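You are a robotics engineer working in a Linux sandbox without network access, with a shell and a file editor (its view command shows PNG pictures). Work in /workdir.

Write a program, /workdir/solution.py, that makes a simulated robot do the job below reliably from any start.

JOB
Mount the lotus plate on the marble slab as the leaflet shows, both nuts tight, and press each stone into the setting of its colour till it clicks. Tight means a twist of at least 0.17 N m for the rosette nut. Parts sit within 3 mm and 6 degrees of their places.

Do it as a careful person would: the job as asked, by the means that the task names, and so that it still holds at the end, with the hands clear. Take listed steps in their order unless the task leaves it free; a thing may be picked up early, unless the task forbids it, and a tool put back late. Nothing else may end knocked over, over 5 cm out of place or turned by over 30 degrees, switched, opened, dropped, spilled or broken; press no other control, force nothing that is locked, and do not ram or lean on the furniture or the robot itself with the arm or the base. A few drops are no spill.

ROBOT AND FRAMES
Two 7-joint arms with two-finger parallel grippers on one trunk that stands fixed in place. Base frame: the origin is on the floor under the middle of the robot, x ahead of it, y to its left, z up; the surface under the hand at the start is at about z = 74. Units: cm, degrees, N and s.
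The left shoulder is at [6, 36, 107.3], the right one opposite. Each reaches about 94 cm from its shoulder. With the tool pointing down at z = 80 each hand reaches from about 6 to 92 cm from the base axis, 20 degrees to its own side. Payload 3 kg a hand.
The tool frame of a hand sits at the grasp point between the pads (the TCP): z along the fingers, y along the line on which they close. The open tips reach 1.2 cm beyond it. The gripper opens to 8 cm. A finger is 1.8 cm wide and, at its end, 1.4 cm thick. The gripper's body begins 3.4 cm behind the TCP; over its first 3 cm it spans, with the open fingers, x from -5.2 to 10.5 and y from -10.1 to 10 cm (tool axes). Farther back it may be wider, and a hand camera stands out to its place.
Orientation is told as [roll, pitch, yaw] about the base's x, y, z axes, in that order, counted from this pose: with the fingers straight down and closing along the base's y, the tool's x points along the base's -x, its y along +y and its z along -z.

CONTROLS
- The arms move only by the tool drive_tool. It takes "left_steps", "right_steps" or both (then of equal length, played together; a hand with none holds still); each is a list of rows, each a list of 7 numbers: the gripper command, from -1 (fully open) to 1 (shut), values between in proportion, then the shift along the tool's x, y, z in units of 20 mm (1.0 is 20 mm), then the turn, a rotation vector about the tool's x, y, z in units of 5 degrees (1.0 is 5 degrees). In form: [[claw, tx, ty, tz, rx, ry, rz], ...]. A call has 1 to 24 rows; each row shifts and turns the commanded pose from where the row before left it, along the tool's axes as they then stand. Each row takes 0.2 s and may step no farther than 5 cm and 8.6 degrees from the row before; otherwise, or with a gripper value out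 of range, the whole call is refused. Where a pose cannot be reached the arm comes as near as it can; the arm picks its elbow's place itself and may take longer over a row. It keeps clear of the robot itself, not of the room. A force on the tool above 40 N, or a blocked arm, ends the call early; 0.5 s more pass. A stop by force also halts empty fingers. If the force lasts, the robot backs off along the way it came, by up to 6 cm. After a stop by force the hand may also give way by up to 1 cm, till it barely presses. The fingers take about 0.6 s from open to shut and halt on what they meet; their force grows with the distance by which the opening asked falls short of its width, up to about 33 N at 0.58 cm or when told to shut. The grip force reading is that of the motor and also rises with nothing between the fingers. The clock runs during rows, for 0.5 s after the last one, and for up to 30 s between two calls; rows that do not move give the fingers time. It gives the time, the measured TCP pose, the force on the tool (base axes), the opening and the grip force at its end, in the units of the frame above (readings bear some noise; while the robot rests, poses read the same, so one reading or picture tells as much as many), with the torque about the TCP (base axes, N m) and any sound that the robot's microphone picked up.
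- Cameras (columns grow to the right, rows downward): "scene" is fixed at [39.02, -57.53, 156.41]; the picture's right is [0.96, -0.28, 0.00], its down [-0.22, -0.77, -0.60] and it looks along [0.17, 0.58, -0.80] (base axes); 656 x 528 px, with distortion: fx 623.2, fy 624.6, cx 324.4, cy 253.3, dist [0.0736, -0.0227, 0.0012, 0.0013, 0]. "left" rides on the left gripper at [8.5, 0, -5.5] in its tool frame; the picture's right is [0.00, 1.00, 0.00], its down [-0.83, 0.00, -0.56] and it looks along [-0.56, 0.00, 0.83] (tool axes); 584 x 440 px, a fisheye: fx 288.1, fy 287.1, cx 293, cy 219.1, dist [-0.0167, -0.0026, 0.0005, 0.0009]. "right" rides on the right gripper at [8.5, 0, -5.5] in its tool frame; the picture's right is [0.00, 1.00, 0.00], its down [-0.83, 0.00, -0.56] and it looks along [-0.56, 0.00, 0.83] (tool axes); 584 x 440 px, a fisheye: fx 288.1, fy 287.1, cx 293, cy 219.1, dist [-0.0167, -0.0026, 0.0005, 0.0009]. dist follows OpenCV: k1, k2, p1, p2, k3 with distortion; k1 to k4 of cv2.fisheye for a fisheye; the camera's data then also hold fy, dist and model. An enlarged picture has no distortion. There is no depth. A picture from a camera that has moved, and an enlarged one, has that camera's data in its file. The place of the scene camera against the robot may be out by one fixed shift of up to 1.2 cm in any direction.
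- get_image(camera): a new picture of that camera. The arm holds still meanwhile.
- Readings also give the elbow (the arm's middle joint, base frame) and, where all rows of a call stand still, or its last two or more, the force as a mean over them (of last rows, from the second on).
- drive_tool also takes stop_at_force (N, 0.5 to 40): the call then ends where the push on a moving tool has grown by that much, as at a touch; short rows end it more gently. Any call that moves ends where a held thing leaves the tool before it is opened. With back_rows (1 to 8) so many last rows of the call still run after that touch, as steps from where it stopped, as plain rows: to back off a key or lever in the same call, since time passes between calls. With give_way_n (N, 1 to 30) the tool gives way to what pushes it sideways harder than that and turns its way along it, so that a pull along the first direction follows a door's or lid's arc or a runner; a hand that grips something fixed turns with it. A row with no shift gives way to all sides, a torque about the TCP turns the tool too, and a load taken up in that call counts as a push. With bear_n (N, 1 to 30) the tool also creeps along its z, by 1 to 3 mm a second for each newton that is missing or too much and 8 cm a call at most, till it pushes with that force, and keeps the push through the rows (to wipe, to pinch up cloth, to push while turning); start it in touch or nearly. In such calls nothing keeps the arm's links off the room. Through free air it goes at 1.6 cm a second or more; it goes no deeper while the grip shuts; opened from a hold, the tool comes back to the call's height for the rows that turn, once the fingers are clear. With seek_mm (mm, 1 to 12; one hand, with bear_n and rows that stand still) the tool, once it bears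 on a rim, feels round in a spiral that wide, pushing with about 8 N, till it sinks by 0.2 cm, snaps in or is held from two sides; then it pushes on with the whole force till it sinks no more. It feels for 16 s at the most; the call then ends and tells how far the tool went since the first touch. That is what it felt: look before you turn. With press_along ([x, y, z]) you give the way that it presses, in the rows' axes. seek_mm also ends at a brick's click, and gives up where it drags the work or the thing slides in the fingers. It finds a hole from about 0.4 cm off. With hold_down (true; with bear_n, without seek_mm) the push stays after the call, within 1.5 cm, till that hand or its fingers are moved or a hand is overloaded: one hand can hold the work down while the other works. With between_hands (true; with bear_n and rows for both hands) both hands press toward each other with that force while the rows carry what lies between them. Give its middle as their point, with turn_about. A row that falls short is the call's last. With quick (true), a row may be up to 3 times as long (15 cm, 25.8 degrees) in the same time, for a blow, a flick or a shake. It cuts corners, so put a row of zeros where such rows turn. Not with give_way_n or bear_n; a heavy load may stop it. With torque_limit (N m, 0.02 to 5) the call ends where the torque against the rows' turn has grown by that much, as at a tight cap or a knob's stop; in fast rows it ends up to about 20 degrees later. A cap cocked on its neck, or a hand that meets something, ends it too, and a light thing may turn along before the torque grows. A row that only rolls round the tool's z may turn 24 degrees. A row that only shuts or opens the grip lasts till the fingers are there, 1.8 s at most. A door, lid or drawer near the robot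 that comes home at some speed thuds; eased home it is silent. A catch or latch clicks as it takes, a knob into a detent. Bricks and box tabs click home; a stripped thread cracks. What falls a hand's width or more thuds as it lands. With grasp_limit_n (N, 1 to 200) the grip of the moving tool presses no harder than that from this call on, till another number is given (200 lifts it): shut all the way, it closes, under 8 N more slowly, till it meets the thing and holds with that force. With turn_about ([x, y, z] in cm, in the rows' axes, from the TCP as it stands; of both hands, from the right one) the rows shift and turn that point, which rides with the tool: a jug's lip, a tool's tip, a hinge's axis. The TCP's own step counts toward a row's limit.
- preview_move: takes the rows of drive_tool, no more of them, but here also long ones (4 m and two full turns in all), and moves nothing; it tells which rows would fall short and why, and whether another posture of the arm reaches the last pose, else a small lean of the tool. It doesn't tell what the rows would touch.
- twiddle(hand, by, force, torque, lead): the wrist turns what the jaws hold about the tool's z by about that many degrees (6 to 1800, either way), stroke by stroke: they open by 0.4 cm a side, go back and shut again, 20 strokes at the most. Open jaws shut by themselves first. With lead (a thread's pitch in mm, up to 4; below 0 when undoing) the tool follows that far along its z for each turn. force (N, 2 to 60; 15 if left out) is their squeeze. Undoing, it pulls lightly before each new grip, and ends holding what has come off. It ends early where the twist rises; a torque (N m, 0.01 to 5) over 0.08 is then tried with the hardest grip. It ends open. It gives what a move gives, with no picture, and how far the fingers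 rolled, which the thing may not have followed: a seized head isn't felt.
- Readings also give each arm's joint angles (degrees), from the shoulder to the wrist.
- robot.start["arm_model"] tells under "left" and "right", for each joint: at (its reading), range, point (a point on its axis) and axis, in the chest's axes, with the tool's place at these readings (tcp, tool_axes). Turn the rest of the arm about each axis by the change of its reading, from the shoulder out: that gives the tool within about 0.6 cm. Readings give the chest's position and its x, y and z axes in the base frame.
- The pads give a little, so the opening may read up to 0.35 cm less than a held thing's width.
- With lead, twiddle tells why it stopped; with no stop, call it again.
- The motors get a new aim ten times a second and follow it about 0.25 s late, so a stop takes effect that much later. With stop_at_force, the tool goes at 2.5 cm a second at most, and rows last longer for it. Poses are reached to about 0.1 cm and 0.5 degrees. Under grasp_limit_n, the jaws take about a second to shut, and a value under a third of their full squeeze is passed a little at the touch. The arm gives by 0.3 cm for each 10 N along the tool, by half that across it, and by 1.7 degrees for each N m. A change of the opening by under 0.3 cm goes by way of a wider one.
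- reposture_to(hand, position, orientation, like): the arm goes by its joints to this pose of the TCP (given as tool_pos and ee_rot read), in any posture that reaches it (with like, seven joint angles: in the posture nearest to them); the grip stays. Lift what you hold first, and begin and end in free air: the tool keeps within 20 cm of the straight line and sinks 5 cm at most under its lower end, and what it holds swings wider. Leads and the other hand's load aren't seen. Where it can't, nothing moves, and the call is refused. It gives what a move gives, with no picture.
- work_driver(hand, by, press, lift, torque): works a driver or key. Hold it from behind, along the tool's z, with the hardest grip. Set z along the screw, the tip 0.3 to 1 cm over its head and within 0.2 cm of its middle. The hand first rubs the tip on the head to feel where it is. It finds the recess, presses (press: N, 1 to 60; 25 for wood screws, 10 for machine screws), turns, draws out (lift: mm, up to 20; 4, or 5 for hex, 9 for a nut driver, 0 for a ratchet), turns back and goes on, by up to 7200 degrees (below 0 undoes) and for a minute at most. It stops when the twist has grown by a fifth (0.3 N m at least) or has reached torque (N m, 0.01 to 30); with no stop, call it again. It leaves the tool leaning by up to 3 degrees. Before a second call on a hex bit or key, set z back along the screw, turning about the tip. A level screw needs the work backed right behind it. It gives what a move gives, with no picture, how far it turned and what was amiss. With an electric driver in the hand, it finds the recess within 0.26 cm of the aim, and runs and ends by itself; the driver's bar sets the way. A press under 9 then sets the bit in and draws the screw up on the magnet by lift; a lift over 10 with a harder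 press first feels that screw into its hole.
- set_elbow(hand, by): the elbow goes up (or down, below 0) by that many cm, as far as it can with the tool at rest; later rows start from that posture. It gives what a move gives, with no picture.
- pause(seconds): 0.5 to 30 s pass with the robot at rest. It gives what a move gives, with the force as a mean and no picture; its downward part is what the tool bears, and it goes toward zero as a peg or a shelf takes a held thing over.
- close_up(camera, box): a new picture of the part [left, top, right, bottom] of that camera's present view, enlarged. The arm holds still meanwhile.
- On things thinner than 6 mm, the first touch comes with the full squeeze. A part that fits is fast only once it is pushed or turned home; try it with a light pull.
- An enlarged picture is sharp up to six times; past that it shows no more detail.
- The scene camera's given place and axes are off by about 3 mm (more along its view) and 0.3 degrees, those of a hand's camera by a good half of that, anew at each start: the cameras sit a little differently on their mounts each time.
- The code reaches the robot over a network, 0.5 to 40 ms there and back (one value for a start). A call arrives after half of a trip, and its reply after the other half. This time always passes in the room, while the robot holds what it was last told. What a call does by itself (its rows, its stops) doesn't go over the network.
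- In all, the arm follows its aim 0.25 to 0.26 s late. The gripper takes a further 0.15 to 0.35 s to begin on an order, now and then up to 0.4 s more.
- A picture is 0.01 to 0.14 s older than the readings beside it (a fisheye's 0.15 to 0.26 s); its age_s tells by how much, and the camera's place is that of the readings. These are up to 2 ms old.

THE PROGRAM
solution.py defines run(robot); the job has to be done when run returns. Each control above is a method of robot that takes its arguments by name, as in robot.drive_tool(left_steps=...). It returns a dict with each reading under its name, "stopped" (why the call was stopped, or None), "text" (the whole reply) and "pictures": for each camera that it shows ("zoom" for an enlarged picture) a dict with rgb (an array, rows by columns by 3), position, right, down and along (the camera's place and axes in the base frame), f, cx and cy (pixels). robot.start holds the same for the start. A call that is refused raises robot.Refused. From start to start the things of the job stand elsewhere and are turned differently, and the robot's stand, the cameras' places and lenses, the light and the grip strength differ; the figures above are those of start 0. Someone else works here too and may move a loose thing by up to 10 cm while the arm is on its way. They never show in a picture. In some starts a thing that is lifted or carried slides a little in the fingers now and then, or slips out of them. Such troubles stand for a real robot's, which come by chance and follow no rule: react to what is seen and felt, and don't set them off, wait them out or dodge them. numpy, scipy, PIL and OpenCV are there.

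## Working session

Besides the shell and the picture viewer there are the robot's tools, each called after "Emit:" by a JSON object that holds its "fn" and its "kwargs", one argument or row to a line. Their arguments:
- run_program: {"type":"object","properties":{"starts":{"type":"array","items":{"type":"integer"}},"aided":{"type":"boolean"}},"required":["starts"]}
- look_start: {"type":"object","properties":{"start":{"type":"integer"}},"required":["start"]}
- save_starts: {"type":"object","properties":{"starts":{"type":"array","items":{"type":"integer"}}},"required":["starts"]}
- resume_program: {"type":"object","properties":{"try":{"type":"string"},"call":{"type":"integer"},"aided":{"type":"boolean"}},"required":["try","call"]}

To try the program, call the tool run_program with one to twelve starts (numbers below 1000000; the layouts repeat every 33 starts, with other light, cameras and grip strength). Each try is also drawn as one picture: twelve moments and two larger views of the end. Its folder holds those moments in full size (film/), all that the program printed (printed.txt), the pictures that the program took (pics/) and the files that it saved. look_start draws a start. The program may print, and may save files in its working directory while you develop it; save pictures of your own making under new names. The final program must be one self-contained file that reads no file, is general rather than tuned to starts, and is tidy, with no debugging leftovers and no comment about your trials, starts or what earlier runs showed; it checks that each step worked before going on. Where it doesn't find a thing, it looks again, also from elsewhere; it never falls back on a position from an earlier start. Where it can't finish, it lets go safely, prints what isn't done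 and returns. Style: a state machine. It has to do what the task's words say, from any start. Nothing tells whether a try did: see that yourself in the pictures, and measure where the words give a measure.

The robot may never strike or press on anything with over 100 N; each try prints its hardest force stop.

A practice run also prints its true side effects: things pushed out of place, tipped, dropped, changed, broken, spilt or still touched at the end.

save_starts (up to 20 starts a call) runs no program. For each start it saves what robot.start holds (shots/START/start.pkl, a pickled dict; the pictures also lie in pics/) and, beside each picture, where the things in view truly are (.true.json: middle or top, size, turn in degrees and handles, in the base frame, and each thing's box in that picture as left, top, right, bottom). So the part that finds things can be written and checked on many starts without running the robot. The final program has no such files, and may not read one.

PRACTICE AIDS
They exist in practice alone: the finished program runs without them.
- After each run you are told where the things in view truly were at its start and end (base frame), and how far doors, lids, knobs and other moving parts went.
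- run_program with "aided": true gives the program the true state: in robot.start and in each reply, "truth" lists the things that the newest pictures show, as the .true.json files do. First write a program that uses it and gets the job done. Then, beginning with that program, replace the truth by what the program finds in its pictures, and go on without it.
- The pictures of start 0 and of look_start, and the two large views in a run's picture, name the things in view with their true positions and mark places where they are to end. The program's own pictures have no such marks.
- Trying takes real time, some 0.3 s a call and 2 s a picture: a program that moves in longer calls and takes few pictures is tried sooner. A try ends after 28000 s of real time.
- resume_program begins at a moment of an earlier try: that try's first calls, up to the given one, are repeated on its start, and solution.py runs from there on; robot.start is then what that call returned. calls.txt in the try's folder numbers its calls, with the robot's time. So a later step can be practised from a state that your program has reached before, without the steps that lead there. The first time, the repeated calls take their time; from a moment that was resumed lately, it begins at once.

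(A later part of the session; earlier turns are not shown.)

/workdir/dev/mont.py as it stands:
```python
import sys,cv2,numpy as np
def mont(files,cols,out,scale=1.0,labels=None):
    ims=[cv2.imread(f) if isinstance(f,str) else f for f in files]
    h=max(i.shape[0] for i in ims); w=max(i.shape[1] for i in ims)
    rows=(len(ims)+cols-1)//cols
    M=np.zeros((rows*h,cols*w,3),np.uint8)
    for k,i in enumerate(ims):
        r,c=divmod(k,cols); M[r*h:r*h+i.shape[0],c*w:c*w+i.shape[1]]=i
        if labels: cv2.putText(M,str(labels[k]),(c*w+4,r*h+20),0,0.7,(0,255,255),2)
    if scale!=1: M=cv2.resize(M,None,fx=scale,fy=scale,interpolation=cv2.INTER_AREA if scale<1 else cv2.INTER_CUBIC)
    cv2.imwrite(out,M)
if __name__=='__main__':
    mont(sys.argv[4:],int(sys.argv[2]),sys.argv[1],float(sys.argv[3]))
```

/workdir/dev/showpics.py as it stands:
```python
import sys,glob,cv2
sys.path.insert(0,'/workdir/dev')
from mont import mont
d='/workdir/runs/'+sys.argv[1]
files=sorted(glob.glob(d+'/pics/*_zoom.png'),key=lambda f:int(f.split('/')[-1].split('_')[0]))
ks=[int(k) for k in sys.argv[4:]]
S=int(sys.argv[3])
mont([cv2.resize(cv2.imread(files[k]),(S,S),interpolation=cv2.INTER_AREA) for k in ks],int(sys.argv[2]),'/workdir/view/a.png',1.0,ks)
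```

```bash
cd /workdir; cat dev/src/60_plan.py dev/src/40_world.py
```

```text
# ---------------------------------------------------------------------------------------------- ways to grip

SPINS = Pose(R=turn(np.arange(0, 360, 10)))
SET_DOWN_PITCHES = np.arange(-33, 58, 3)
BOSS = Shape([(0, 1.66, BRASS), (1.6, 1.66, BRASS), (1.6, 0, BRASS)], 1.55)
BOSS_MIDDLE = Pose([0, 0, BOSS.height / 2])
RELEASE = 0.45      # how much the fingers open to let go


@dataclass
class Holds:
    """Ways to have a body between the pads: its poses in the tool's frame, the finger gaps, and how poor each hold is."""
    poses: Pose
    widths: np.ndarray
    costs: np.ndarray

    def __getitem__(self, index):
        return Holds(self.poses[index], self.widths[index], self.costs[index])

    def fingertips(self, shape):
        """How high above the body's bottom the fingers end."""
        return self.poses.inverse()(grid([-PAD_HALF_WIDTH, PAD_HALF_WIDTH], [0], [TIP]))[..., 2].min(-1) + shape.height / 2


def contact(shape, poses):
    """The length of the body's wall that lies well within the pads."""
    wall = poses(grid([0], [0], np.linspace(0.1, shape.grip_top, 60) - shape.height / 2))
    on_pad = (np.abs(wall[..., 0]) < PAD_HALF_WIDTH - 0.1) & (wall[..., 2] < TIP - 0.08) & (wall[..., 2] > -0.6)
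    return on_pad.mean(-1) * (shape.grip_top - 0.1)


@functools.cache
def ways_to_hold(shape):
    """By the wall, at any lean; and by the two ends."""
    lean, aside, depth = grid(range(-180, 180, 6), (-0.8, -0.4, 0, 0.4, 0.8), np.arange(-0.7, 0.75, 0.1)).T
    by_wall = Pose(np.c_[aside, 0 * aside, TIP - depth], hand_turn(0, lean).swapaxes(-1, -2)) \
        @ Pose([0, 0, (shape.height - shape.grip_top - 0.1) / 2])
    length = contact(shape, by_wall)
    by_wall, wall_costs = by_wall[length > 0.25], (0.6 / np.maximum(length, 0.1) + 0.4 * np.abs(aside))[length > 0.25]
    aside, depth = grid((-0.6, -0.3, 0, 0.3, 0.6), (0.15, 0.3, 0.5)).T
    by_ends = Pose(np.c_[aside, 0 * aside, TIP - depth], turn(0, 0, 90))
    by_ends = Pose(np.tile(by_ends.p, (2, 1)), np.vstack([by_ends.R, by_ends.R @ turn(0, 180)]))
    return Holds(Pose(np.vstack([by_wall.p, by_ends.p]), np.vstack([by_wall.R, by_ends.R])),
                 np.r_[np.full(len(wall_costs), 2 * shape.radius + 0.04), np.full(len(by_ends.p), shape.height + 0.04)],
                 np.r_[wall_costs, np.tile(1.5 + np.abs(aside) - depth, 2)])


def set_down_costs(shape, poses):
    """For each hold and each of the hand's pitches: how far from standing upright the part is left when let go."""
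    tools = Pose(R=hand_turn(0, SET_DOWN_PITCHES))
    points, margins = hand_points(2 * shape.radius + 1)
    parts = tools[None] @ poses[:, None]
    clear = (tools(points)[..., 2] - margins).min(-1) - (parts.p[..., 2] - shape.depth(parts.axis))
    tilt = parts.tilt
    last_lying = 102 if shape is SHAPES["nut"] else 112
    outcome = np.select([tilt < 29, (tilt > 68) & (tilt < last_lying), tilt > 140],
                        [(tilt / 18) ** 2, 7 + np.abs(tilt - 90) / 15, 14 + (180 - tilt) / 15], np.inf)
    return np.where(clear > 0.12, outcome + slant_cost(SET_DOWN_PITCHES) / 2 + 0.15 / np.maximum(clear, 0.1), np.inf)


@dataclass
class Grip:
    """A planned pick."""
    cost: float
    arm: Arm
    tool: Pose
    hold: Pose
    width: float
    opening: float


def plan_grips(arms, bodies, holds, skip, shunned, onward=None, spare=0.45):
    """The best picks of a body that may be taken to be at any of these poses.

    `onward` gives the cost of delivering it with an arm and some holds; `shunned` are tool poses that have failed;
    the fingers open by at least `spare` more than the body's width.
    """
    tools = bodies[None] @ holds.poses.inverse()[:, None]
    slant = 180 - tools.tilt
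    bounds = holds.costs + np.where(slant < MAX_SLANT, slant_cost(slant), np.inf).min(1)
    order = np.argsort(bounds)[:np.isfinite(bounds).sum()]
    grips, batch = [], 800 // len(bodies.p)
    for first in range(0, len(order), batch):
        if len(grips) > 400 or (len(grips) > 20 and bounds[order[first]] > min(grip.cost for grip in grips) - 0.8):
            break
        chunk = order[first:first + batch]
        for arm, width in itertools.product(arms, np.unique(holds.widths[chunk])):
            some = chunk[holds.widths[chunk] == width]
            picks = tools[some].flat()
            tight = arm.costs(picks, width + spare, skip=skip) + 1.0
            free = np.flatnonzero(np.isfinite(tight))
            if not len(free):
                continue
            wide = arm.costs(picks[free], width + spare + 0.55, skip=skip)
            used, which = np.unique(some[free // len(bodies.p)], return_inverse=True)
            costs = np.minimum(tight[free], wide) + 0.3 * arm.effort(picks[free]) + holds.costs[used][which]
            costs += onward(arm, holds[used])[which] if onward else 0
            for failed in shunned:
                alike = np.exp(-(np.linalg.norm(picks[free].R - failed.R, axis=(1, 2)) / 0.7) ** 2)
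                costs += 3 * alike * (np.linalg.norm(failed.p - bodies.p[0]) < 3.5)
            grips += [Grip(cost, arm, picks[k], holds.poses[hold], width, width + spare + 0.55 * roomy)
                      for cost, k, hold, roomy in zip(costs, free, used[which], wide < tight[free]) if np.isfinite(cost)]
    unlike = []
    for grip in sorted(grips, key=lambda grip: grip.cost):
        if all(grip.arm is not other.arm or np.linalg.norm(grip.tool.R - other.tool.R) > 0.3 for other in unlike):
            unlike.append(grip)
    return unlike[:10]


def delivery_costs(arm, seats, holds, skip=()):
    """The tool's poses that bring the body to each of the seats with each of the holds, and their costs."""
    tools = seats[None] @ holds.poses.inverse()[:, None]
    return tools, arm.costs(tools.flat(), holds.widths.max() + RELEASE, skip=skip).reshape(tools.p.shape[:-1])


# ---------------------------------------------------------------------------------------------- the work place

STUDS = (-STUD_X, STUD_X)
LEAFLET_HALF_WIDTH = 22.5
PLATE_PIECES = ("plate", *SETTINGS)


def mouth(name):
    """The inner radius of a setting, and the height of its rim."""
    return (1.345, 1.6) if name == "red" else (0.85, 0.8)


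def plate_solids(plate):
    sheets = [post(plate, (0, 0), DISC_RADIUS + 0.1, SETTING_FLOOR, "plate"), post(plate, (0, 7.8), 2.0, SHEET, "plate"),
              Solid(plate @ Pose([0, 0, SHEET / 2]), (EAR_END, EAR_HALF_WIDTH, SHEET / 2), "plate")]
    return sheets + [post(plate, xy, mouth(name)[0] + 0.33, mouth(name)[1], name) for name, xy in SETTINGS.items()]


@dataclass
class World:
    """What is known of the things on the table."""
    board: Pose = None
    leaflet: Pose = None
    slab: Pose = None
    plate: Pose = None
    parts: list = field(default_factory=list)
    nuts: list = field(default_factory=list)        # the studs that bear a nut
    filled: list = field(default_factory=list)      # the settings that hold their stone
    clicks: int = 0                                 # how many stones were heard to click in and to stay so
    slab_lost: bool = False                         # whether the slab must be found again

    def seat(self, name):
        """The pose of a stone that is pressed home."""
        return self.plate @ Pose([*SETTINGS[name], SETTING_FLOOR + SHAPES[name].height / 2])

    def nut_seat(self, stud, height=SHEET):
        return self.slab @ Pose([stud, 0, height + SHAPES["nut"].height / 2])

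    def furniture(self):
        solids = [Solid(Pose([70, 0, TABLE_Z - 10]), (100, 200, 10), "table")]
        if self.leaflet is None:
            return solids + [Solid(Pose([70, 0, TABLE_Z]), (40, 80, 15), "unseen"),
                             Solid(Pose([84, 0, TABLE_Z], turn(0, LEAFLET_LEAN)) @ Pose([8, 0, 10]), (8, 60, 19.5), "leaflet")]
        return solids + [
            Solid(self.leaflet @ Pose(R=turn(0, LEAFLET_LEAN)) @ Pose([8, 0, 10]), (8, LEAFLET_HALF_WIDTH, 19.5), "leaflet"),
            Solid(self.board @ Pose([0, 0, -BOARD_SIZE[2] / 2]), tuple(BOARD_SIZE / 2), "board"),
            *[Solid(self.board @ Pose([x, y, -BOARD_SIZE[2]]), (length, 20, height), "laundry")
              for x, y, length, height in ((6.5, 52.6, 23.5, 6.5), (6.5, 55.0, 23.5, 15.0), (3.0, -53.6, 20.5, 4.5))]]

    def solids(self):
        solids = self.furniture()
        if self.slab is not None:
            solids.append(Solid(self.slab @ Pose([0, 0, -SLAB_SIZE[2] / 2]), tuple(SLAB_SIZE / 2), "slab"))
            solids += [post(self.slab, (stud, 0), STUD_RADIUS + 0.1, STUD_HEIGHT, stud) for stud in STUDS]
        if self.plate is not None:
            solids += plate_solids(self.plate)
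        bodies = [("nut", self.nut_seat(stud), stud) for stud in self.nuts] + [(name, self.seat(name), name) for name in self.filled]
        for kind, pose, owner in bodies + [(part.kind, part.pose, part) for part in self.parts]:
            solids += SHAPES[kind].solids(pose, owner)
        return solids

    def distance(self, points, skip=(), far=1.6):
        """The distance of each point from the nearest thing, up to `far`; things owned by `skip` don't count."""
        flat = points.reshape(-1, 3)
        nearest = np.full(len(flat), far)
        low, high = flat.min(0, initial=np.inf) - far, flat.max(0, initial=-np.inf) + far
        for solid in self.solids():
            corners = solid.outline()
            least, most = corners.min(0), corners.max(0)
            if solid.owner not in skip and (most > low).all() and (least < high).all():
                close = np.flatnonzero(flat[:, 2] < most[2] + far)
                close = close[(np.abs(flat[close, :2] - (least + most)[:2] / 2) < (most - least)[:2] / 2 + far).all(1)]
                nearest[close] = np.minimum(nearest[close], solid.distance(flat[close]))
        return nearest.reshape(points.shape[:-1])

    def floor(self, points):
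        """The height of the table, board or slab under each point."""
        height = np.where((np.abs(self.board.local(points))[..., :2] < BOARD_SIZE[:2] / 2).all(-1), BOARD_Z, TABLE_Z)
        over = self.slab.local(points)
        return np.where((np.abs(over)[..., :2] < SLAB_SIZE[:2] / 2).all(-1), points[..., 2] - over[..., 2], height)

    def on_frame(self, point):
        """Whether the point is over the board's wooden band, which has nearly the colour of brass."""
        return abs((np.abs(self.board.local(point)[:2]) - BOARD_SIZE[:2] / 2).max()) < 1.5

    def resting_place(self, picture, pixel):
        """Where a small thing seen at the pixel would lie, or None if none can lie there."""
        for level in (self.slab.p[2], BOARD_Z, TABLE_Z):
            spot = picture.spot(level + 0.9, pixel)
            if self.floor(spot) > level - 1.1:
                clear = all(solid.distance(spot) > 0.2 for solid in self.furniture() if solid.owner in ("leaflet", "laundry"))
                return spot if clear and self.board.p[0] + TABLE_EDGE + 1 < spot[0] < self.leaflet.p[0] + 8 and abs(spot[1]) < 60 else None

    def over_slab(self, point):
        return (np.abs(self.slab.local(point)[:2]) < SLAB_SIZE[:2] / 2).all()

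    def pale_things(self):
        """The hulls of the fixed things that look like the white stone."""
        sheet = self.leaflet @ Pose(R=turn(0, LEAFLET_LEAN))
        hulls = [sheet(grid([0], [y, y + 7.5], [-0.4, 9])) for y in np.arange(-LEAFLET_HALF_WIDTH, 20, 7.5)]
        hulls.append(Solid(self.slab @ Pose([0, 0, -SLAB_SIZE[2] / 2]), tuple(SLAB_SIZE / 2 + 0.2)).outline())
        sheets = [solid.outline() for solid in plate_solids(self.plate)[:3]] if self.plate is not None else []
        return hulls + [hull + 0.25 * unit(hull - hull.mean(0)) for hull in sheets]

    def inlays(self, names=SETTINGS):
        """The hulls of the golden label, the plate's golden tip and these coloured settings."""
        label = Solid(self.slab @ Pose([0, LABEL_Y, 0]), (LABEL_SIZE[0] / 2 + 0.25, LABEL_SIZE[1] / 2 + 0.25, 0))
        solids = plate_solids(self.plate) if self.plate is not None else []
        return [solid.outline() for solid in [label, *solids[1:2], *(cup for cup in solids if cup.owner in names)]]

    def fitted_parts(self):
        """The hulls of the nuts and stones that are in place."""
        bodies = [("nut", self.nut_seat(stud)) for stud in self.nuts] + [(name, self.seat(name)) for name in self.filled]
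        return [pose(1.15 * SHAPES[kind].hull) for kind, pose in bodies]
```

```bash
cd /workdir; cat dev/src/50_arm.py; cat dev/t19.py; cat dev/tl.sh
```

```text
# ---------------------------------------------------------------------------------------------- arms

SHOULDER = {"left": np.array([6.0, 36.0, 107.3]), "right": np.array([6.0, -36.0, 107.3])}
MIDDLE_YAW = {"left": -45.0, "right": 45.0}     # of the tool against the arm's bearing, last joint at its middle
YAW_RANGE = 152.0
WRIST_BACK, WRIST_OFFSET, WRIST_REACH = 21.0, 8.8, 70.8
TIP = 1.22                                      # how far the fingers reach beyond the TCP
PAD_HALF_WIDTH = 0.9
MAX_SLANT = 60.0


def slant_cost(slant):
    return (slant / 35) ** 2


def finger_points(gap):
    across = np.linspace(-PAD_HALF_WIDTH, PAD_HALF_WIDTH, 5)
    finger = [grid(across, np.linspace(0, 1.4, 4), [TIP])]
    for z, thickness in ((0.6, 1.5), (0.0, 1.7), (-1.0, 2.15), (-2.1, 2.6), (-3.2, 2.6)):
        finger += [grid(across[::2], [0, thickness], [z]), grid(across[::4], [thickness / 2], [z])]
    finger = np.vstack(finger) + [0, gap / 2, 0]
    return finger, finger * [1, -1, 1]


def hand_points(gap, load=()):
    """Points on the hand in the tool's frame, and the room that each must be given."""
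    ring = np.arange(10) * np.pi / 5
    body = np.vstack([
        grid([-2.1, 0, 2.1], np.linspace(-10.3, 10.3, 13), [-3.4]),
        grid([-3.1, 3.1], np.linspace(-10.3, 10.3, 5), [-6.0, -9.5]),
        grid([-5.2], [-1.6, 0, 1.6], [-4.2, -8.2]), grid([-3.0], [-1.6, 1.6], [-4.2]),
        grid([9.4], [-2.3, 0, 2.3], [-4.7]), grid([11.0], [-2.3, 0, 2.3], [-7.0]), grid([5.0, 7.3], [-2.3, 2.3], [-6.0]),
        *[np.column_stack([4.5 * np.cos(ring), 4.5 * np.sin(ring), 0 * ring + z]) for z in (-11.0, -15.0)]])
    points = np.vstack([*finger_points(gap), np.reshape(load, (-1, 3)), body])
    return points, np.r_[np.zeros(len(points) - len(body)), np.full(len(body), 0.35)]


def wrist_of(side, tool):
    """The middle of the wrist for a pose of the tool."""
    back = tool.p - WRIST_BACK * tool.axis
    home = SHOULDER[side] - back
    return back + WRIST_OFFSET * unit(home - (home * tool.axis).sum(-1, keepdims=True) * tool.axis)


def angles_of(side, tool):
    """Yaw, pitch and roll of the tool, and how far the yaw is from the middle of the last joint's range."""
    roll, pitch, yaw = Rotation.from_matrix(tool.R @ FINGERS_DOWN).as_euler("xyz", degrees=True).T
    out = tool.p - SHOULDER[side]
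    middle = np.degrees(np.arctan2(out[..., 1], out[..., 0])) + MIDDLE_YAW[side]
    twist = wrap(yaw - middle)
    return np.stack([middle + twist, pitch, roll], -1), twist


def spare_reach(side, tool):
    """How much farther the arm could stretch; below zero where it cannot take the pose."""
    spare = WRIST_REACH - np.linalg.norm(wrist_of(side, tool) - SHOULDER[side], axis=-1)
    return np.where(np.abs(angles_of(side, tool)[1]) > YAW_RANGE, -1.0, spare)


def glide(side, stops, step, degrees):
    """Poses along straight legs through the stops, with a halt at each corner."""
    places, angles = [stops[0].p], [angles_of(side, stops[0])[0]]
    for stop in stops[1:]:
        shift, change = stop.p - places[-1], angles_of(side, stop)[0] - angles[-1]
        count = int(max(np.linalg.norm(shift) / step, np.abs(change).sum() / degrees)) + 1
        shares = np.minimum(np.arange(1, count + 1 + (stop is not stops[-1])) / count, 1)[:, None]
        places += list(places[-1] + shares * shift)
        angles += list(angles[-1] + shares * change)
    return Pose(places, hand_turn(*np.array(angles).T))


class Arm:
    """One arm with its gripper and camera."""

    def __init__(self, robot, side, world):
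        self.robot, self.side, self.world = robot, side, world
        self.reply = robot.start
        self.opening = 8.0
        self.load = ()
        self.mount, self.grey = np.zeros(6), np.full(3, 85.0)
        self.lens = robot.start["pictures"].get(side) or robot.get_image(camera=side)["pictures"][side]
        self.eye = self.pose.inverse() @ camera_pose(self.lens)
        self.rest = Pose([35.0, 1.25 * SHOULDER[side][1], 105.0], FINGERS_DOWN)

    def reading(self, name):
        return np.array(self.reply[f"{self.side}_{name}"], float)

    @property
    def pose(self):
        return Pose(self.reading("tool_pos"), hand_turn(*self.reading("ee_rot")[::-1]))

    @property
    def gap(self):
        return float(self.reading("finger_gap"))

    def listen(self, reply):
        """Keeps count of the stones that were heard to snap in and to pop out."""
        heard = reply.get("heard") or ""
        self.world.clicks += heard.count("snap") - heard.count("pop")
        return reply

    def pause(self):
        self.reply = self.listen(self.robot.pause(seconds=0.5))

    def rows(self, path):
        steps = path[:-1].inverse() @ path[1:]
        turns = Rotation.from_matrix(steps.R).as_rotvec(degrees=True)
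        return np.column_stack([np.full(len(turns), 1 - self.opening / 4), steps.p / 2, turns / 5]).tolist()

    def play(self, rows, **options):
        """Runs the rows; returns why they were stopped, if they were."""
        for first in range(0, len(rows), 24):
            self.reply = self.listen(self.robot.drive_tool(**{f"{self.side}_steps": rows[first:first + 24]}, **options))
            if self.reply["stopped"]:
                return self.reply["stopped"]
        return None

    def slide(self, goal, step=2.0, **options):
        return self.play(self.rows(glide(self.side, [self.pose, goal], step, 8.0)), **options)

    def settle(self, goal, within=0.05):
        """Corrects the pose till the tool is measured to be at the goal."""
        for _ in range(5):
            error = self.pose.inverse() @ goal
            if np.linalg.norm(error.p) < within and Rotation.from_matrix(error.R).magnitude() < 0.012:
                return
            if self.slide(goal, 0.5, stop_at_force=8):
                raise Setback("something is in the hand's way")

    def roll(self, degrees, step=24.0, **options):
        """Turns the hand about its fingers' direction."""
        count = int(np.ceil(abs(degrees) / step))
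        return self.play([[1 - self.opening / 4, 0, 0, 0, 0, 0, degrees / count / 5]] * count, **options)

    def seek(self, direction, force, width):
        """Bears on a rim with what is held and feels round for the hole, `width` mm wide."""
        self.play([[1, 0, 0, 0, 0, 0, 0]] * 3, bear_n=force, seek_mm=width, press_along=(direction @ self.pose.R).tolist())

    def resists_pull(self, direction):
        """Tries with a light pull whether what is held is fast."""
        start = self.pose
        self.slide(start.shifted(0.8 * direction), 0.1, stop_at_force=4 + max(self.reading("ft_force") @ direction, 0))
        return (self.pose.p - start.p) @ direction < 0.3

    def set_opening(self, opening):
        if abs(opening - self.opening) > 0.02:
            self.opening = float(min(opening, 8.0))
            self.play([[1 - self.opening / 4, 0, 0, 0, 0, 0, 0]] * 2)

    def shut(self, width, force=200):
        """Closes the fingers; tells whether they hold something of this width."""
        self.opening = 0.0
        self.play([[1, 0, 0, 0, 0, 0, 0]] * 2, grasp_limit_n=force)
        return self.holds(width)

    def holds(self, width):
        return self.opening == 0 and -0.4 < self.gap - width < 0.3

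    @property
    def twist(self):
        """The torque against a roll of the hand."""
        return -self.reading("moment") @ self.pose.axis

    def resting_twist(self):
        twists = []
        for _ in range(6):
            self.pause()
            twists.append(self.twist)
        return np.mean(twists)

    def upward(self, tool=None):
        """The most upward direction that lies between the pads."""
        closing = (tool or self.pose).R[:, 1]
        return unit(UP - closing[2] * closing)

    def rise(self, height):
        return self.slide(self.pose.shifted(height * self.upward()), 1.0)

    def clearances(self, tools, gap=None, load=None, skip=()):
        """For each of these poses, how far the points of the hand, its load and the wrist are from anything."""
        gap = max(self.opening, self.gap) if gap is None else gap
        points, margins = hand_points(gap, self.load if load is None else load)
        hand = self.world.distance(tools(points), skip, 2.0) - margins
        return np.column_stack([hand, self.world.distance(wrist_of(self.side, tools), skip, 10.0) - 8.0])

    def room(self, tools, **options):
        return self.clearances(tools, **options).min(-1)

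    def awkwardness(self, tools):
        twist = angles_of(self.side, tools)[1]
        spare = spare_reach(self.side, tools)
        return np.maximum(np.abs(twist) - 120, 0) / 30 + np.maximum(4 - spare, 0) / 4 + 2 * np.maximum(0.5 - spare, 0)

    def costs(self, tools, gap, load=(), skip=()):
        """How crowded, slanted and awkward each of these poses is; infinite where the hand cannot be."""
        costs = np.full(len(tools.p), np.inf)
        slant = 180 - tools.tilt
        fit = np.flatnonzero(slant < MAX_SLANT)
        fit = fit[spare_reach(self.side, tools[fit]) > -0.5] if len(fit) else fit
        if len(fit):
            clear = self.clearances(tools[fit], gap, load, skip)
            crowding = np.exp(-clear / 0.25).sum(-1) / 12 + 0.15 / np.maximum(clear.min(-1), 0.05)
            costs[fit] = np.where(clear.min(-1) > 0.08, crowding + slant_cost(slant[fit]) + self.awkwardness(tools[fit]), np.inf)
        return costs

    def can_follow(self, stops):
        """Asks the robot whether the arm can go through these poses from where it is."""
        path = glide(self.side, [self.pose] + list(stops), 100.0, 60.0)
        rows = [row for row in self.rows(path) if np.abs(row[1:]).max() > 1e-6]
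        return not rows or "fall short" not in self.listen(self.robot.preview_move(**{f"{self.side}_steps": rows[:24]}))["text"]

    def routes(self, start, goal):
        """Lists of stops that lead from start to goal in free air, the low and short ones first."""
        ends = self.room(Pose([start.p, goal.p], [start.R, goal.R]))
        wanted = min(1.0, ends.min() - 0.15)
        for rise, retreat in ((None, 0), (0, 0), (2.5, 0), (5, 0), (5, 5), (9, 3), (9, 10), (15, 8), (15, 18), (22, 18)):
            stops = [goal]
            if rise is not None:
                level = max(max(start.p[2], goal.p[2]), min(start.p[2], goal.p[2]) + rise)
                stops = [Pose([end.p[0] - retreat * (end.p[0] > 58), end.p[1], level], end.R) for end in (start, goal)] + stops
            path = glide(self.side, [start] + stops, 1.5, 7.0)
            if spare_reach(self.side, path[1:-1]).min(initial=0) >= min(0, spare_reach(self.side, start), spare_reach(self.side, goal)) - 0.3 \
                    and self.room(path).min() >= wanted:
                yield stops

    def go(self, goal, then=()):
        """Travels to the goal through free air; returns False, unmoved, where no way leads there and on to `then`."""
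        for stops in itertools.islice(self.routes(self.pose, goal), 3):
            if self.can_follow(stops + list(then)):
                stopped = self.play(self.rows(glide(self.side, [self.pose] + stops, 3.0 if len(self.load) else 4.5, 8.0)))
                if stopped:
                    raise Setback(f"the {self.side} hand was stopped on its way: {stopped}")
                return True
        return False

    def park(self):
        """Goes to the resting pose, by the joints if no straight way leads there."""
        if np.linalg.norm(self.pose.p - self.rest.p) > 3 and not self.go(self.rest):
            self.slide(self.pose.shifted([-4.0, 0, max(92 - self.pose.p[2], 0)]))
            self.reply = self.robot.reposture_to(hand=self.side, position=self.rest.p.tolist(), orientation=[0, 0, 0],
                                                 like=list(self.robot.start[f"{self.side}_joint angles"]))

    def zoom(self, middle, half):
        """An enlarged picture of a square in the camera's view."""
        box = np.round(np.r_[middle - half, middle + half]).astype(int).tolist()
        fingers = [self.pose(finger + 0.08 * np.sign(finger - finger.mean(0)) * [1, 0, 1]) for finger in finger_points(self.gap)]
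        return Picture(self.listen(self.robot.close_up(camera=self.side, box=box))["pictures"]["zoom"], self.mount, self.grey, fingers)

    def square(self, target, radius):
        """The middle and half the side of the square in which the camera sees a ball about the target."""
        q = (self.pose @ self.eye).local(target)
        middle = [self.lens["cx"], self.lens["cy"]] + self.lens["f"] * unit(q[:2]) * np.arctan2(np.hypot(*q[:2]), q[2])
        size = np.array(self.lens["rgb"].shape[1::-1]) - 1
        half = np.clip(self.lens["f"] * np.arctan(radius / np.linalg.norm(q)), 48, size.min() / 2)
        return np.clip(middle, half, size - half), half

    def picture(self, target, radius):
        """A picture of a ball about the target, once the hand has come to rest."""
        self.pause()
        return self.zoom(*self.square(target, radius))

    def tiles(self, target, radius):
        """The same view in four sharper pictures."""
        middle, half = self.square(target, radius)
        return [self.zoom(middle + 0.44 * half * corner, 0.56 * half) for corner in grid((-1, 1), (-1, 1))]

    def viewpoints(self, target, distance, off_axis=(10.0, 34.0)):
        """Free poses whose camera has the target in sight, and the directions from the target to the camera."""
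        yaw, pitch, off = grid(range(0, 360, 15), (-25, -12, 0, 10, 20, 34, 45), np.radians(off_axis)).T
        seen_at = self.eye.p + distance * np.column_stack([-np.sin(off), 0 * off, np.cos(off)])
        tools = Pose(target, hand_turn(yaw, pitch)) @ Pose(-seen_at)
        tools = tools[spare_reach(self.side, tools) > 1.0]
        tools = tools[self.room(tools, gap=8.0) > 1.2]
        sight = unit(tools(self.eye.p) - target)
        free = self.world.distance(target + sight[:, None] * (distance / 6 + np.arange(7))[:, None], ["unseen"]).min(-1, initial=1) > 0.3
        return tools[free], sight[free]

    def effort(self, tools):
        """A rough measure of the way to these poses."""
        turning = np.abs(angles_of(self.side, tools)[0] - angles_of(self.side, self.pose)[0]).sum(-1)
        return turning / 180 + np.linalg.norm(tools.p - self.pose.p, axis=-1) / 60
import sys,glob,json,re,time,importlib.util,cv2,numpy as np
def load(f):
    sp=importlib.util.spec_from_file_location('S',f); S=importlib.util.module_from_spec(sp); sys.modules['S']=S; sp.loader.exec_module(S); return S
S=load('/workdir/solution.py'); S.DEBUG=lambda *a:print(*[np.round(x,2) if not isinstance(x,str) else x for x in a])
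d='/workdir/runs/030_start83'
files=sorted(glob.glob(d+'/pics/*_zoom.png'),key=lambda f:int(f.split('/')[-1].split('_')[0]))
line=[l for l in open(d+'/log.txt') if l.startswith('    slab')][0]
mounts=[np.array(eval(m)) for m in re.findall(r'array\((\[.*?\])\)',line)]; grey=[np.full(3,85.),np.full(3,85.)]
def pic(k,a):
    j=json.load(open(files[k][:-3]+'json')); j['rgb']=cv2.imread(files[k])[:,:,::-1].copy(); return S.Picture(j,mounts[a],grey[a])
wide=[pic(k,k>=15) for k in range(0,30,5)]; W=S.World(); b=S.find_board(wide)
for g in grey: g[:]=S.board_colour([p for p in wide if p.grey is g],b)
W.board=b; W.leaflet=S.find_leaflet(wide,b); W.slab=W.plate=S.Pose([60.9,-0.6,77.4],S.turn(-80)); W.nuts=list(S.STUDS)
for k in S.SHAPES:
    t=time.process_time(); S.find_on_plate(k,[pic(78,1),pic(83,1)],W)
print(time.process_time()-t, W.over_plate(np.array([61,0,79.])), W.over_plate(np.array([51,0,79.])))
#!/bin/bash
# tl.sh run from to : compact log between two patterns
awk "/$2/,/$3/" /workdir/runs/$1/log.txt | grep -v "plate \[\|step \|stroke \|stopped stopped in row [0-9]* (.* hand): \(the force\|it sank\)" | cut -c1-${4:-200} | sed 's/^    pic /p/; s/stopped in row.*sank.*//' | tr '\n' ';' | sed "s/> \([a-z_]*\) \['[a-z]*'\]/>\1/g; s/ cpu=[0-9]*//g; s/  */ /g" | cut -c1-${5:-5000}; echo
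```

```bash
cd /workdir; cat dev/log.py; dev/tl.sh 031_start93 'locate_part ..pink' 'locate_part ..orange' 260 5000; grep -n "pink" runs/031_start93/printed.txt | head
```

```text
import time as _t
np.set_printoptions(suppress=True, linewidth=200)
_F = open('log.txt', 'w', buffering=1)
_print = print
_S = dict(truth=[], short=[])
def print(*a):
    _print(*a, file=_F); _S['short'].append(' '.join(map(str, a)))
def DEBUG(*a):
    _print('   ', *[np.round(x, 2) if isinstance(x, (np.ndarray, float)) else x for x in a], file=_F)
def STEP(arm, unloaded):
    DEBUG('step', round(angles_of(arm.side, arm.pose)[0][0], 1), arm.gap, -arm.reading('moment') @ arm.pose.axis - unloaded)
class _Spy:
    def __init__(s, r): s.r = r
    def __getattr__(s, n):
        f = getattr(s.r, n)
        if n in ('start', 'Refused'): return f
        def g(**k):
            o = f(**k)
            if n == 'close_up':
                _S['truth'] = o.get('truth', []); _S['n'] = _S.get('n', 0) + 1
                DEBUG('pic', _S['n'] - 1)
            if o.get('heard'): DEBUG('heard', n, o['heard']); _S['c'] = _S.get('c', 0) + o['heard'].count('snap') - o['heard'].count('pop')
            if o.get('stopped') and 'torque_limit' not in k: DEBUG('stopped', o['stopped'][:110])
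            return o
        return g
def _true(p):
    c = [t for t in _S['truth'] if 'centre' in t and np.linalg.norm(np.array(t['centre']) - p) < 2.5]
    return [(t['name'], t['centre'], t.get('tilt')) for t in c]
def _wrap(name):
    f = getattr(Job, name)
    @functools.wraps(f)
    def g(self):
        a = self.arm; t = _t.process_time()
        _print(f"> {name} {self.todo[:1]} {a.side[0]} t={a.reply['time']:.0f} cpu={t:.0f}", file=_F)
        r = f(self)
        if name in ('plan_pick', 'locate_plate') and r == self.pick and self.grips:
            g = self.grips[0]; p = self.part
            DEBUG('plan', p and (p.kind, p.pose.p.round(2).tolist(), round(p.pose.tilt)), self.destination.__name__, g.arm.side, round(g.cost, 1), angles_of(g.arm.side, g.tool)[0].round(), g.hold.p.round(2), round(g.opening - g.width, 2), p and _true(p.pose.p))
        if name == 'set_down': _S['short'].append('set down ' + self.part.kind)
        if name in ('measure_slab', 'search'):
            DEBUG('parts', [(p.kind, *p.pose.p[:2].round().tolist(), round(p.pose.tilt), round(float(p.clarity), 1)) for p in self.world.parts], 'blobs', [b[:2].round().tolist() for b in self.blobs])
        if name == 'measure_slab':
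            DEBUG('slab', self.world.slab.p.round(2), round(self.world.slab.yaw, 2), round(self.world.slab.tilt, 1), [a.mount.round(2) for a in self.arms.values()])
        return r
    setattr(Job, name, g)
for _n in 'survey measure_slab locate_plate locate_part search plan_pick pick set_down mount_plate start_nut tighten inspect_nut press_stone press_again recover find_slab_again give_up finish'.split():
    _wrap(_n)
def _verdict(job):
    w = job.world; job.grip = None
    job.look(w.slab.p, 24, 13, from_slant(0))
    T = _S['truth']
    if not T: return
    sl = [t for t in T if 'slab' in t['name']][0]; f = Pose(w.slab.p, w.slab.R); f = f.shifted((np.array(sl['centre']) - f([0, 0, -0.4])) * [1, 1, 0]); bad = []
    for n in STONE_ORDER:
        t = [t for t in T if t['name'] == n + ' stone']
        e = f.local(t[0]['centre']) - [*SETTINGS[n], SETTING_FLOOR + SHAPES[n].height / 2 + 0.06] if t else np.full(3, 99.)
        if np.hypot(*e[:2]) > 0.35 or abs(e[2]) > 0.16: bad.append((n, e.round(2).tolist()))
    nuts = [f.local(t['centre']).round(1).tolist() for t in T if 'nut' in t['name']]
    print('VERDICT', 'stones OK' if not bad else bad, nuts, 'clicks', _S.get('c'))
def run(robot):
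    job = Job(_Spy(robot))
    try:
        job.run()
        _verdict(job); job.finish()
    except Exception:
        import traceback; print(traceback.format_exc()[-700:])
    _print(f"cpu {_t.process_time():.0f};", ' | '.join(x[:700 if 'File' in x or 'VERD' in x else 70] for x in _S['short'])[-1100:])
>locate_part l t=1753;p318;p319;>plan_pick l t=1764;>pick l t=1764;pick: no way was found to grip it;>recover l t=1764;>locate_part l t=1764;p320;p321;>plan_pick l t=1807;>pick l t=1807;pick: no way was found to grip it;>recover l t=1807;>locate_part l t=1807;p322;p323;>plan_pick l t=1850;>pick l t=1850;pick: no way was found to grip it;>recover l t=1850;>locate_part l t=1850;p324;p325;>plan_pick l t=1893;>pick l t=1893;pick: no way was found to grip it;>recover l t=1893;>locate_part l t=1893;p326;p327;>plan_pick l t=1936;>pick l t=1936;pick: no way was found to grip it;>recover l t=1936;>locate_part l t=1936;p328;p329;>plan_pick l t=1979;>pick l t=1979;pick: no way was found to grip it;>recover l t=1979;>locate_part l t=1979;p330;p331;>plan_pick l t=2022;>pick l t=2022;pick: no way was found to grip it;>recover l t=2022;>locate_part l t=2022;p332;p333;>plan_pick l t=2066;>pick l t=2066;pick: no way was found to grip it;>recover l t=2066;>locate_part l t=2066;p334;p335;>plan_pick l t=2109;>pick l t=2109;pick: no way was found to grip it;>recover l t=2109;>give_up l t=2109;>locate_part l t=2109;

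1:cpu 958; start_nut: DROP nut | A nut holds a twist of 0.35 N m. | set down nut | A nut holds a twist of 0.35 N m. | press_stone: DROP teal | press_stone: DROP black | set down black | set down black | set down black | press_stone: DROP yellow | set down yellow | set down green | press_stone: DROP green | pick: no way was found to grip it | pick: no way was found to grip it | pick: no way was found to grip it | pick: no way was found to grip it | pick: no way was found to grip it | pick: no way was found to grip it | pick: no way was found to grip it | pick: no way was found to grip it | pick: no way was found to grip it | press_stone: DROP orange | press_stone: DROP blue | Not done: pink | VERDICT [('pink', [-2.38, 14.89, -3.9])] [[-8.8, 0.0, 1.3], [8.8, -0.0, 1.3]] clicks 9
```

```bash
cd /workdir; cat dev/src/30_shape.py
```

```text
# ---------------------------------------------------------------------------------------------- nuts and stones

BRASS, GEM, FLUTES, HOLE = range(4)


class Shape:
    """A body of revolution about z, its origin halfway up; the profile lists (height, radius, surface up to there)."""

    def __init__(self, profile, grip_top):
        self.profile = profile
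        self.height, self.radius = np.array([row[:2] for row in profile]).max(0)
        self.section = np.pi * self.radius ** 2
        self.grip_top = grip_top        # the wall that can be gripped ends at this height
        self.rough, self.fine = self.samples(0.36 * self.radius), self.samples(0.11 * self.radius)
        self.hull = np.array([[*xy, h - self.height / 2] for h, r, _ in profile for xy in circle((0, 0), r, 12)[0]])

    def samples(self, spacing):
        """Points on the surface, their normals scaled by their area, and what surface each is."""
        points, patches, surfaces = [], [], []
        for (h0, r0, _), (h1, r1, surface) in zip([(0, 0, None)] + self.profile, self.profile):
            rings = int(np.hypot(h1 - h0, r1 - r0) / spacing) + 1
            for share in (np.arange(rings) + 0.5) / rings:
                h, r = h0 + share * (h1 - h0), r0 + share * (r1 - r0)
                count = max(int(2 * np.pi * r / spacing / 1.3), 5)
                xy, out = circle((0, 0), r, count)
                points.append(np.c_[xy, np.full(count, h - self.height / 2)])
                patches.append(np.c_[out * (h1 - h0), np.full(count, r0 - r1)] * 2 * np.pi * r / rings / count)
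                surfaces += [surface] * count
        return np.vstack(points), np.vstack(patches), np.array(surfaces)

    def solids(self, pose, owner):
        """The wall and the crown."""
        foot = pose @ Pose([0, 0, -self.height / 2])
        return [post(foot, (0, 0), self.radius + 0.03, self.grip_top + 0.15, owner), post(foot, (0, 0), 0.75 * self.radius, self.height, owner)]

    def depth(self, axis):
        """How far the body reaches below its origin when its axis points that way."""
        rise = np.asarray(axis)[..., 2:]
        h, r = np.array([row[:2] for row in self.profile]).T
        return (r * np.sqrt(np.maximum(1 - rise ** 2, 0)) - (h - self.height / 2) * rise).max(-1)


def stone_shape(radius, band, ring, height):
    return Shape([(0, radius - 0.1, BRASS), (0.1, radius, BRASS), (band, radius, BRASS), (ring, radius, GEM),
                  (ring + 0.06, 0.965 * radius, BRASS), (height, 0.63 * radius, GEM), (height, 0, GEM)], ring)


SHAPES = dict.fromkeys(STONE_ORDER, stone_shape(0.77, 0.76, 1.23, 1.67))
SHAPES["red"] = stone_shape(1.265, 1.5, 1.975, 2.66)
SHAPES["nut"] = Shape([(0, 0.42, HOLE), (0, 1.16, BRASS), (0.07, 1.225, FLUTES), (1.17, 1.225, FLUTES),
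                       (1.31, 1.02, FLUTES), (1.8, 0.15, FLUTES), (1.8, 0, FLUTES)], 1.17)
POSTURES = np.vstack([turn(np.arange(0, 360, step), tilt) for tilt, step in
                      ((0, 360), (30, 45), (60, 30), (90, 20), (120, 30), (150, 45), (180, 360))])


def likeness(kind, poses, views, rough=False, least=-np.inf):
    """How well a part at each of the poses explains the views: its area in them, weighted by the odds of its colours."""
    shape = SHAPES[kind]
    points, patches, surfaces = shape.rough if rough else shape.fine
    placed, total = poses(points), 0
    for view, distance in views:
        sight = poses.inverse()(view.camera.p[None]) - points
        area = np.maximum((sight * patches).sum(-1), 0) * distance ** 2 / np.linalg.norm(sight, axis=-1) ** 3
        blur = max(round((0.1 if rough else 0.035) * shape.radius * view.picture.focal[0] / distance), 1)
        pixels = view.picture.pixels(placed, view.camera).reshape(-1, len(points), 2)
        layers = np.moveaxis(view.picture.sample(view.layer(kind, blur), pixels), -1, 0)
        odds = np.where(surfaces == GEM, layers[1], layers[0])
        if kind == "nut" and view.size > 35:
            meridians = unit(np.cross(patches, np.cross(UP, points)))
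            u, v = np.moveaxis(unit(view.picture.pixels(poses(points + 0.05 * meridians), view.camera) - pixels), -1, 0)
            fluted = layers[2] * (v * v - u * u) - layers[3] * 2 * u * v
            odds = odds + 2 * np.choose(surfaces, [0.6 - 2 * layers[1], 0, fluted, 3 * layers[1] - 2])
        total = total + (np.maximum(odds, least) * view.picture.shows(pixels, 0) * area).sum(-1)
    return total / len(views)


def views_of(pictures, place):
    """Clues to a known part and the distances to it; white counts for little, as much of the background is pale."""
    views = [(Clues(picture), np.linalg.norm(picture.camera.p - place)) for picture in pictures]
    for view, _ in views:
        view.limit(["white"], ..., 0.4)
    return views


def presence(kind, pose, pictures):
    """How much speaks for a part at this pose, though some of it may be hidden: 2 to 3 in plain sight."""
    return likeness(kind, pose, views_of(pictures, pose.p), least=0.0)[0] / SHAPES[kind].section


def climb(score, pose, steps):
    """The pose near this one with the best score; each row of `steps` is a first nudge to try."""
    steps = np.array(steps, float)
    simplex = np.vstack([np.zeros(len(steps)), np.eye(len(steps))])
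    best = minimize(lambda x: -np.squeeze(score(pose.nudged(x @ steps))), simplex[0], method="Nelder-Mead",
                    options=dict(initial_simplex=simplex, xatol=0.03, fatol=1e-3, maxfev=300))
    return pose.nudged(best.x @ steps), -float(best.fun)


FREE_STEPS = np.diag([0.2, 0.2, 0.2, 12, 12, 0])[:5]


def best_posture(score, poses, scores, tries):
    """Climbs roughly from the best few poses of unlike lean, then exactly from the best outcome."""
    starts = []
    for _ in range(tries):
        pose = poses[scores.argmax()]
        scores[angle_between(poses.axis, pose.axis) < 50] = -np.inf
        starts.append(climb(lambda pose: score(pose, True), pose, FREE_STEPS)[0])
    return climb(score, max(starts, key=score), 0.5 * FREE_STEPS)


def fit_part(kind, spot, views, floor, rough):
    """The pose and likeness of a part of this kind that rests on `floor` near the spot."""
    shape = SHAPES[kind]
    places = spot + grid(*[np.linspace(-0.8, 0.8, 5) * shape.radius] * 2, [0])
    places[:, 2] = floor(places)
    poses = Pose((places[:, None] + shape.depth(POSTURES[..., 2])[:, None] * UP).reshape(-1, 3), np.tile(POSTURES, (len(places), 1, 1)))
    scores = likeness(kind, poses, views, rough=True)
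    if scores.max() < 0:
        return poses[0], 0.0

    def score(pose, rough=rough):
        afloat = pose.p[2] - shape.depth(pose.axis) - floor(pose.p)
        return likeness(kind, pose, views, rough)[0] - (30 if rough else 1) * np.log1p(afloat ** 2)

    if rough:
        return climb(score, poses[scores.argmax()], FREE_STEPS)
    return best_posture(score, poses, scores, 3)


def steadied(kind, pose, views, floor):
    """A part found close to a posture in which it rests on level ground is measured anew in just that posture."""
    shape = SHAPES[kind]
    for axis in (UP, -UP, unit(pose.axis * [1, 1, 0])):
        level = floor(pose.p + grid([-0.5, 0, 0.5], [-0.5, 0, 0.5], [0])).max() + shape.depth(axis)
        if angle_between(pose.axis, axis) < (13 if axis[2] else 7) and abs(pose.p[2] - level) < 0.25:
            pose = Pose([*pose.p[:2], level], swing(pose.axis, axis) @ pose.R)
            steps = np.c_[0.1 * pose.R[:2], np.zeros((2, 3))]
            steps = steps if axis[2] else np.vstack([steps, np.r_[0, 0, 0, 4 * pose.R[2]]])
            return climb(lambda pose: likeness(kind, pose, views)[0], pose, steps)[0]
    return pose


@dataclass(eq=False)
class Part:
    """A loose nut or stone."""
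    kind: str
    pose: Pose
    clarity: float          # how well it fits the pictures, about 2.5 for a plain case
    lead: float             # by how much its colour fits better than the next
    examined: bool = False  # whether it was measured from close by

    @property
    def shape(self):
        return SHAPES[self.kind]


def identify(spot, pictures, decoys, floor, rough):
    """The part that lies near the spot, if any does."""
    views = [(Clues(picture.around(spot, 4.0), *decoys), np.linalg.norm(picture.camera.p - spot)) for picture in pictures
             if picture.shows(picture.pixels(spot), picture.scale(spot) if rough else 6)]
    if not views:
        return None
    cloud = (spot + grid(*[np.linspace(-1, 1, 9)] * 3) * [1.1, 1.1, 0.6])[:, None]
    amount = {name: np.mean([np.maximum(view.picture.sample(view.odds[name], view.picture.pixels(cloud)), 0) for view, _ in views])
              for name in SURFACES}
    kinds = sorted(STONE_ORDER, key=amount.get)[-2:] + ["nut"] * bool(amount["brass"] > 0.8)
    kind, (pose, score) = max(((kind, fit_part(kind, spot, views, floor, rough)) for kind in kinds), key=lambda fit: fit[1][1])
    clarity = score / SHAPES[kind].section
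    if clarity < (0.45 if rough else 0.9):
        return None
    pose = pose if rough else steadied(kind, pose, views, floor)
    rivals = sorted((likeness(name, pose, views)[0], name) for name in SHAPES if SHAPES[name] is SHAPES[kind])
    return Part(rivals[-1][1], pose, clarity, rivals[-1][0] - rivals[-2][0] if len(rivals) > 1 else 9.0)


def find_parts(pictures, world, near=None):
    """The loose parts in the pictures, roughly all or exactly those `near` a place; and where else there may be one."""
    pale, muted = world.pale_things(), world.inlays() + world.fitted_parts()
    parts, tried = [], []
    for picture in pictures + pictures:
        for strength, pixel in Clues(picture, pale, muted).peaks():
            spot = world.resting_place(picture, np.array(pixel))
            if spot is None or (near is not None and np.linalg.norm((spot - near)[:2]) > 4.5) \
                    or any(np.linalg.norm(spot - place) < 0.6 for _, place in tried) \
                    or any(np.linalg.norm(spot - part.pose.p) < part.shape.radius + 0.3 for part in parts):
                continue
            tried.append((strength, spot))
            part = identify(spot, pictures, (pale, muted), world.floor, near is None)
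            if part is not None and all(np.linalg.norm(part.pose.p - other.pose.p) > 1.2 for other in parts):
                parts.append(part)
                muted.append(part.pose(1.08 * part.shape.hull))
    blobs = [spot for strength, spot in sorted(tried, key=lambda blob: world.on_frame(blob[1]) * 3 - blob[0])]
    return parts, [spot for spot in blobs if all(np.linalg.norm(spot - part.pose.p) > 2.0 for part in parts)]


def slab_clues(kind, picture, world):
    """Clues to a part on the slab or plate: gold inlays don't speak for it, and the parts in place may hide it."""
    view = Clues(picture, world.pale_things())
    if kind == "white":
        # Only its golden band tells it from this pale ground, so half golden pixels count too.
        reddish, bluish, bright = np.moveaxis(view.colours, -1, 0)
        golden = np.where((np.abs(reddish - 0.2) < 0.2) & (bright > -0.2), np.clip(-15 * (bluish + 0.34), -3, 3), -3)
        view.odds.update(brass=np.maximum(view.odds["brass"], golden), white=np.maximum(view.odds["white"], -np.abs(golden)))
    view.limit(["brass", "black"], picture.covered(world.inlays(["yellow"] if kind == "white" else [])), 0.0)
    view.limit(SURFACES, picture.covered(world.fitted_parts()), 0.0, 0.0)
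    return view


def find_on_slab(kind, pictures, world):
    """Where a part of this kind that has fallen onto the slab or plate may rest, at any height and lean; the best fit first."""
    shape, slab, clues = SHAPES[kind], world.slab, [slab_clues(kind, picture, world) for picture in pictures]
    centres = slab(grid(np.arange(-10.8, 11, 0.4), np.arange(-9.6, 9.8, 0.4), np.arange(0.8, 3.3, 0.4)))
    votes = np.where(world.distance(centres, ["plate", *world.parts, *(set(SETTINGS) - set(world.filled))]) > 0.5, 1.0, 0.0)
    for view in clues:
        colour = np.maximum(np.maximum(view.odds["brass"], view.odds.get(kind, 0)), 0)
        colour = cv2.GaussianBlur(colour, (0, 0), 0.5 * shape.radius * view.size)
        pixels = view.picture.pixels(centres)[:, None]
        votes *= (view.picture.shows(pixels) * view.picture.sample(colour, pixels) + 0.3).ravel()

    def trial(centre):
        views = [(view, np.linalg.norm(view.camera.p - centre)) for view in clues]
        below = slab(slab.local(centre) * [1, 1, 0] + 0.1 * UP)
        floor = SETTING_FLOOR * any(solid.distance(below) < 0 for solid in plate_solids(world.plate))

        def score(pose, rough=False):
            sunk = np.maximum(floor + shape.depth(pose.axis) - slab.local(pose.p)[..., 2], 0)
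            return likeness(kind, pose, views, rough) / shape.section - 10 * sunk ** 2

        poses = (Pose(centre + grid(*[(-0.35, 0, 0.35)] * 3))[:, None] @ Pose(R=POSTURES)[None]).flat()
        return score, poses, score(poses, True)

    trials = []
    for _ in range(16):
        centre = centres[votes.argmax()]
        votes[np.linalg.norm(centres - centre, axis=1) < 1.4 * shape.radius] = 0
        trials.append(trial(centre))
    fits = [best_posture(*tried, 2) for tried in sorted(trials, key=lambda tried: -tried[2].max())[:4]]
    return [Part(kind, pose, clarity, 9.0) for pose, clarity in sorted(fits, key=lambda fit: -fit[1])]
```

```bash
cd /workdir; python3 dev/showpics.py 031_start93 2 560 318 319; grep -n "parts \[" runs/031_start93/log.txt | head -2 | cut -c1-900; grep -n "slab \[" runs/031_start93/log.txt | cut -c1-250; grep -l "pink" runs/*start27/log.txt runs/*start60/log.txt 2>/dev/null; grep -h "plan ('pink" runs/*start27/log.txt runs/*start60/log.txt | cut -c1-250
```

```text
41:    parts [('nut', 47.0, 10.0, 150, 2.7), ('nut', 47.0, 18.0, 173, 3.0), ('white', 53.0, -3.0, 2, 2.5), ('black', 81.0, 21.0, 7, 0.8), ('red', 79.0, -1.0, 7, 2.2), ('pink', 84.0, 5.0, 91, 3.2), ('black', 81.0, -1.0, 6, 0.9), ('black', 85.0, -8.0, 150, 3.2), ('black', 77.0, -2.0, 11, 0.7), ('teal', 64.0, -23.0, 2, 2.0), ('black', 77.0, -24.0, 2, 1.7), ('yellow', 53.0, -13.0, 5, 3.3), ('purple', 46.0, -18.0, 1, 2.0), ('blue', 47.0, -9.0, 15, 1.7), ('orange', 57.0, -14.0, 8, 2.3), ('black', 77.0, 0.0, 12, 0.5)] blobs [[93.0, -24.0], [69.0, 27.0], [69.0, 27.0], [72.0, 27.0], [69.0, 32.0], [66.0, 32.0], [67.0, 32.0], [64.0, 32.0], [73.0, 32.0], [64.0, -32.0], [76.0, 32.0], [67.0, -32.0], [70.0, -32.0], [75.0, -32.0], [73.0, -32.0], [69.0, -32.0], [78.0, 32.0], [81.0, -32.0], [66.0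, -32.0], [59.0, -32.0], [58.0, -32.0], [58.0, 32.0], [62.0, -32.0], [72.0, -32.0], [79.0, -32.0], [76.0, -32.0
84:    parts [('nut', 47.0, 18.0, 173, 3.0), ('white', 53.0, -3.0, 2, 2.5), ('black', 81.0, 21.0, 7, 0.8), ('red', 79.0, -1.0, 7, 2.2), ('pink', 84.0, 5.0, 91, 3.2), ('black', 81.0, -1.0, 6, 0.9), ('black', 85.0, -8.0, 150, 3.2), ('black', 77.0, -2.0, 11, 0.7), ('teal', 64.0, -23.0, 2, 2.0), ('black', 77.0, -24.0, 2, 1.7), ('yellow', 53.0, -13.0, 5, 3.3), ('purple', 46.0, -18.0, 1, 2.0), ('blue', 47.0, -9.0, 15, 1.7), ('orange', 57.0, -14.0, 8, 2.3), ('black', 77.0, 0.0, 12, 0.5), ('nut', 72.0, 3.0, 2, 2.4)] blobs [[85.0, -8.0], [72.0, -1.0], [76.0, -1.0], [71.0, 1.0], [81.0, 1.0], [81.0, -2.0], [72.0, -2.0], [75.0, -3.0], [82.0, -6.0]]
32:> measure_slab ['plate'] r t=34 cpu=17
42:    slab [65.99 -0.05 77.4 ] -89.96 0.0 [array([ 0.06, -0.13,  0.11,  0.01,  0.18,  0.16]), array([-0.03, -0.06,  0.31, -0.05, -0.1 ,  0.17])]grep: runs/*start27/log.txt: No such file or directory
grep: runs/*start60/log.txt: No such file or directory
```

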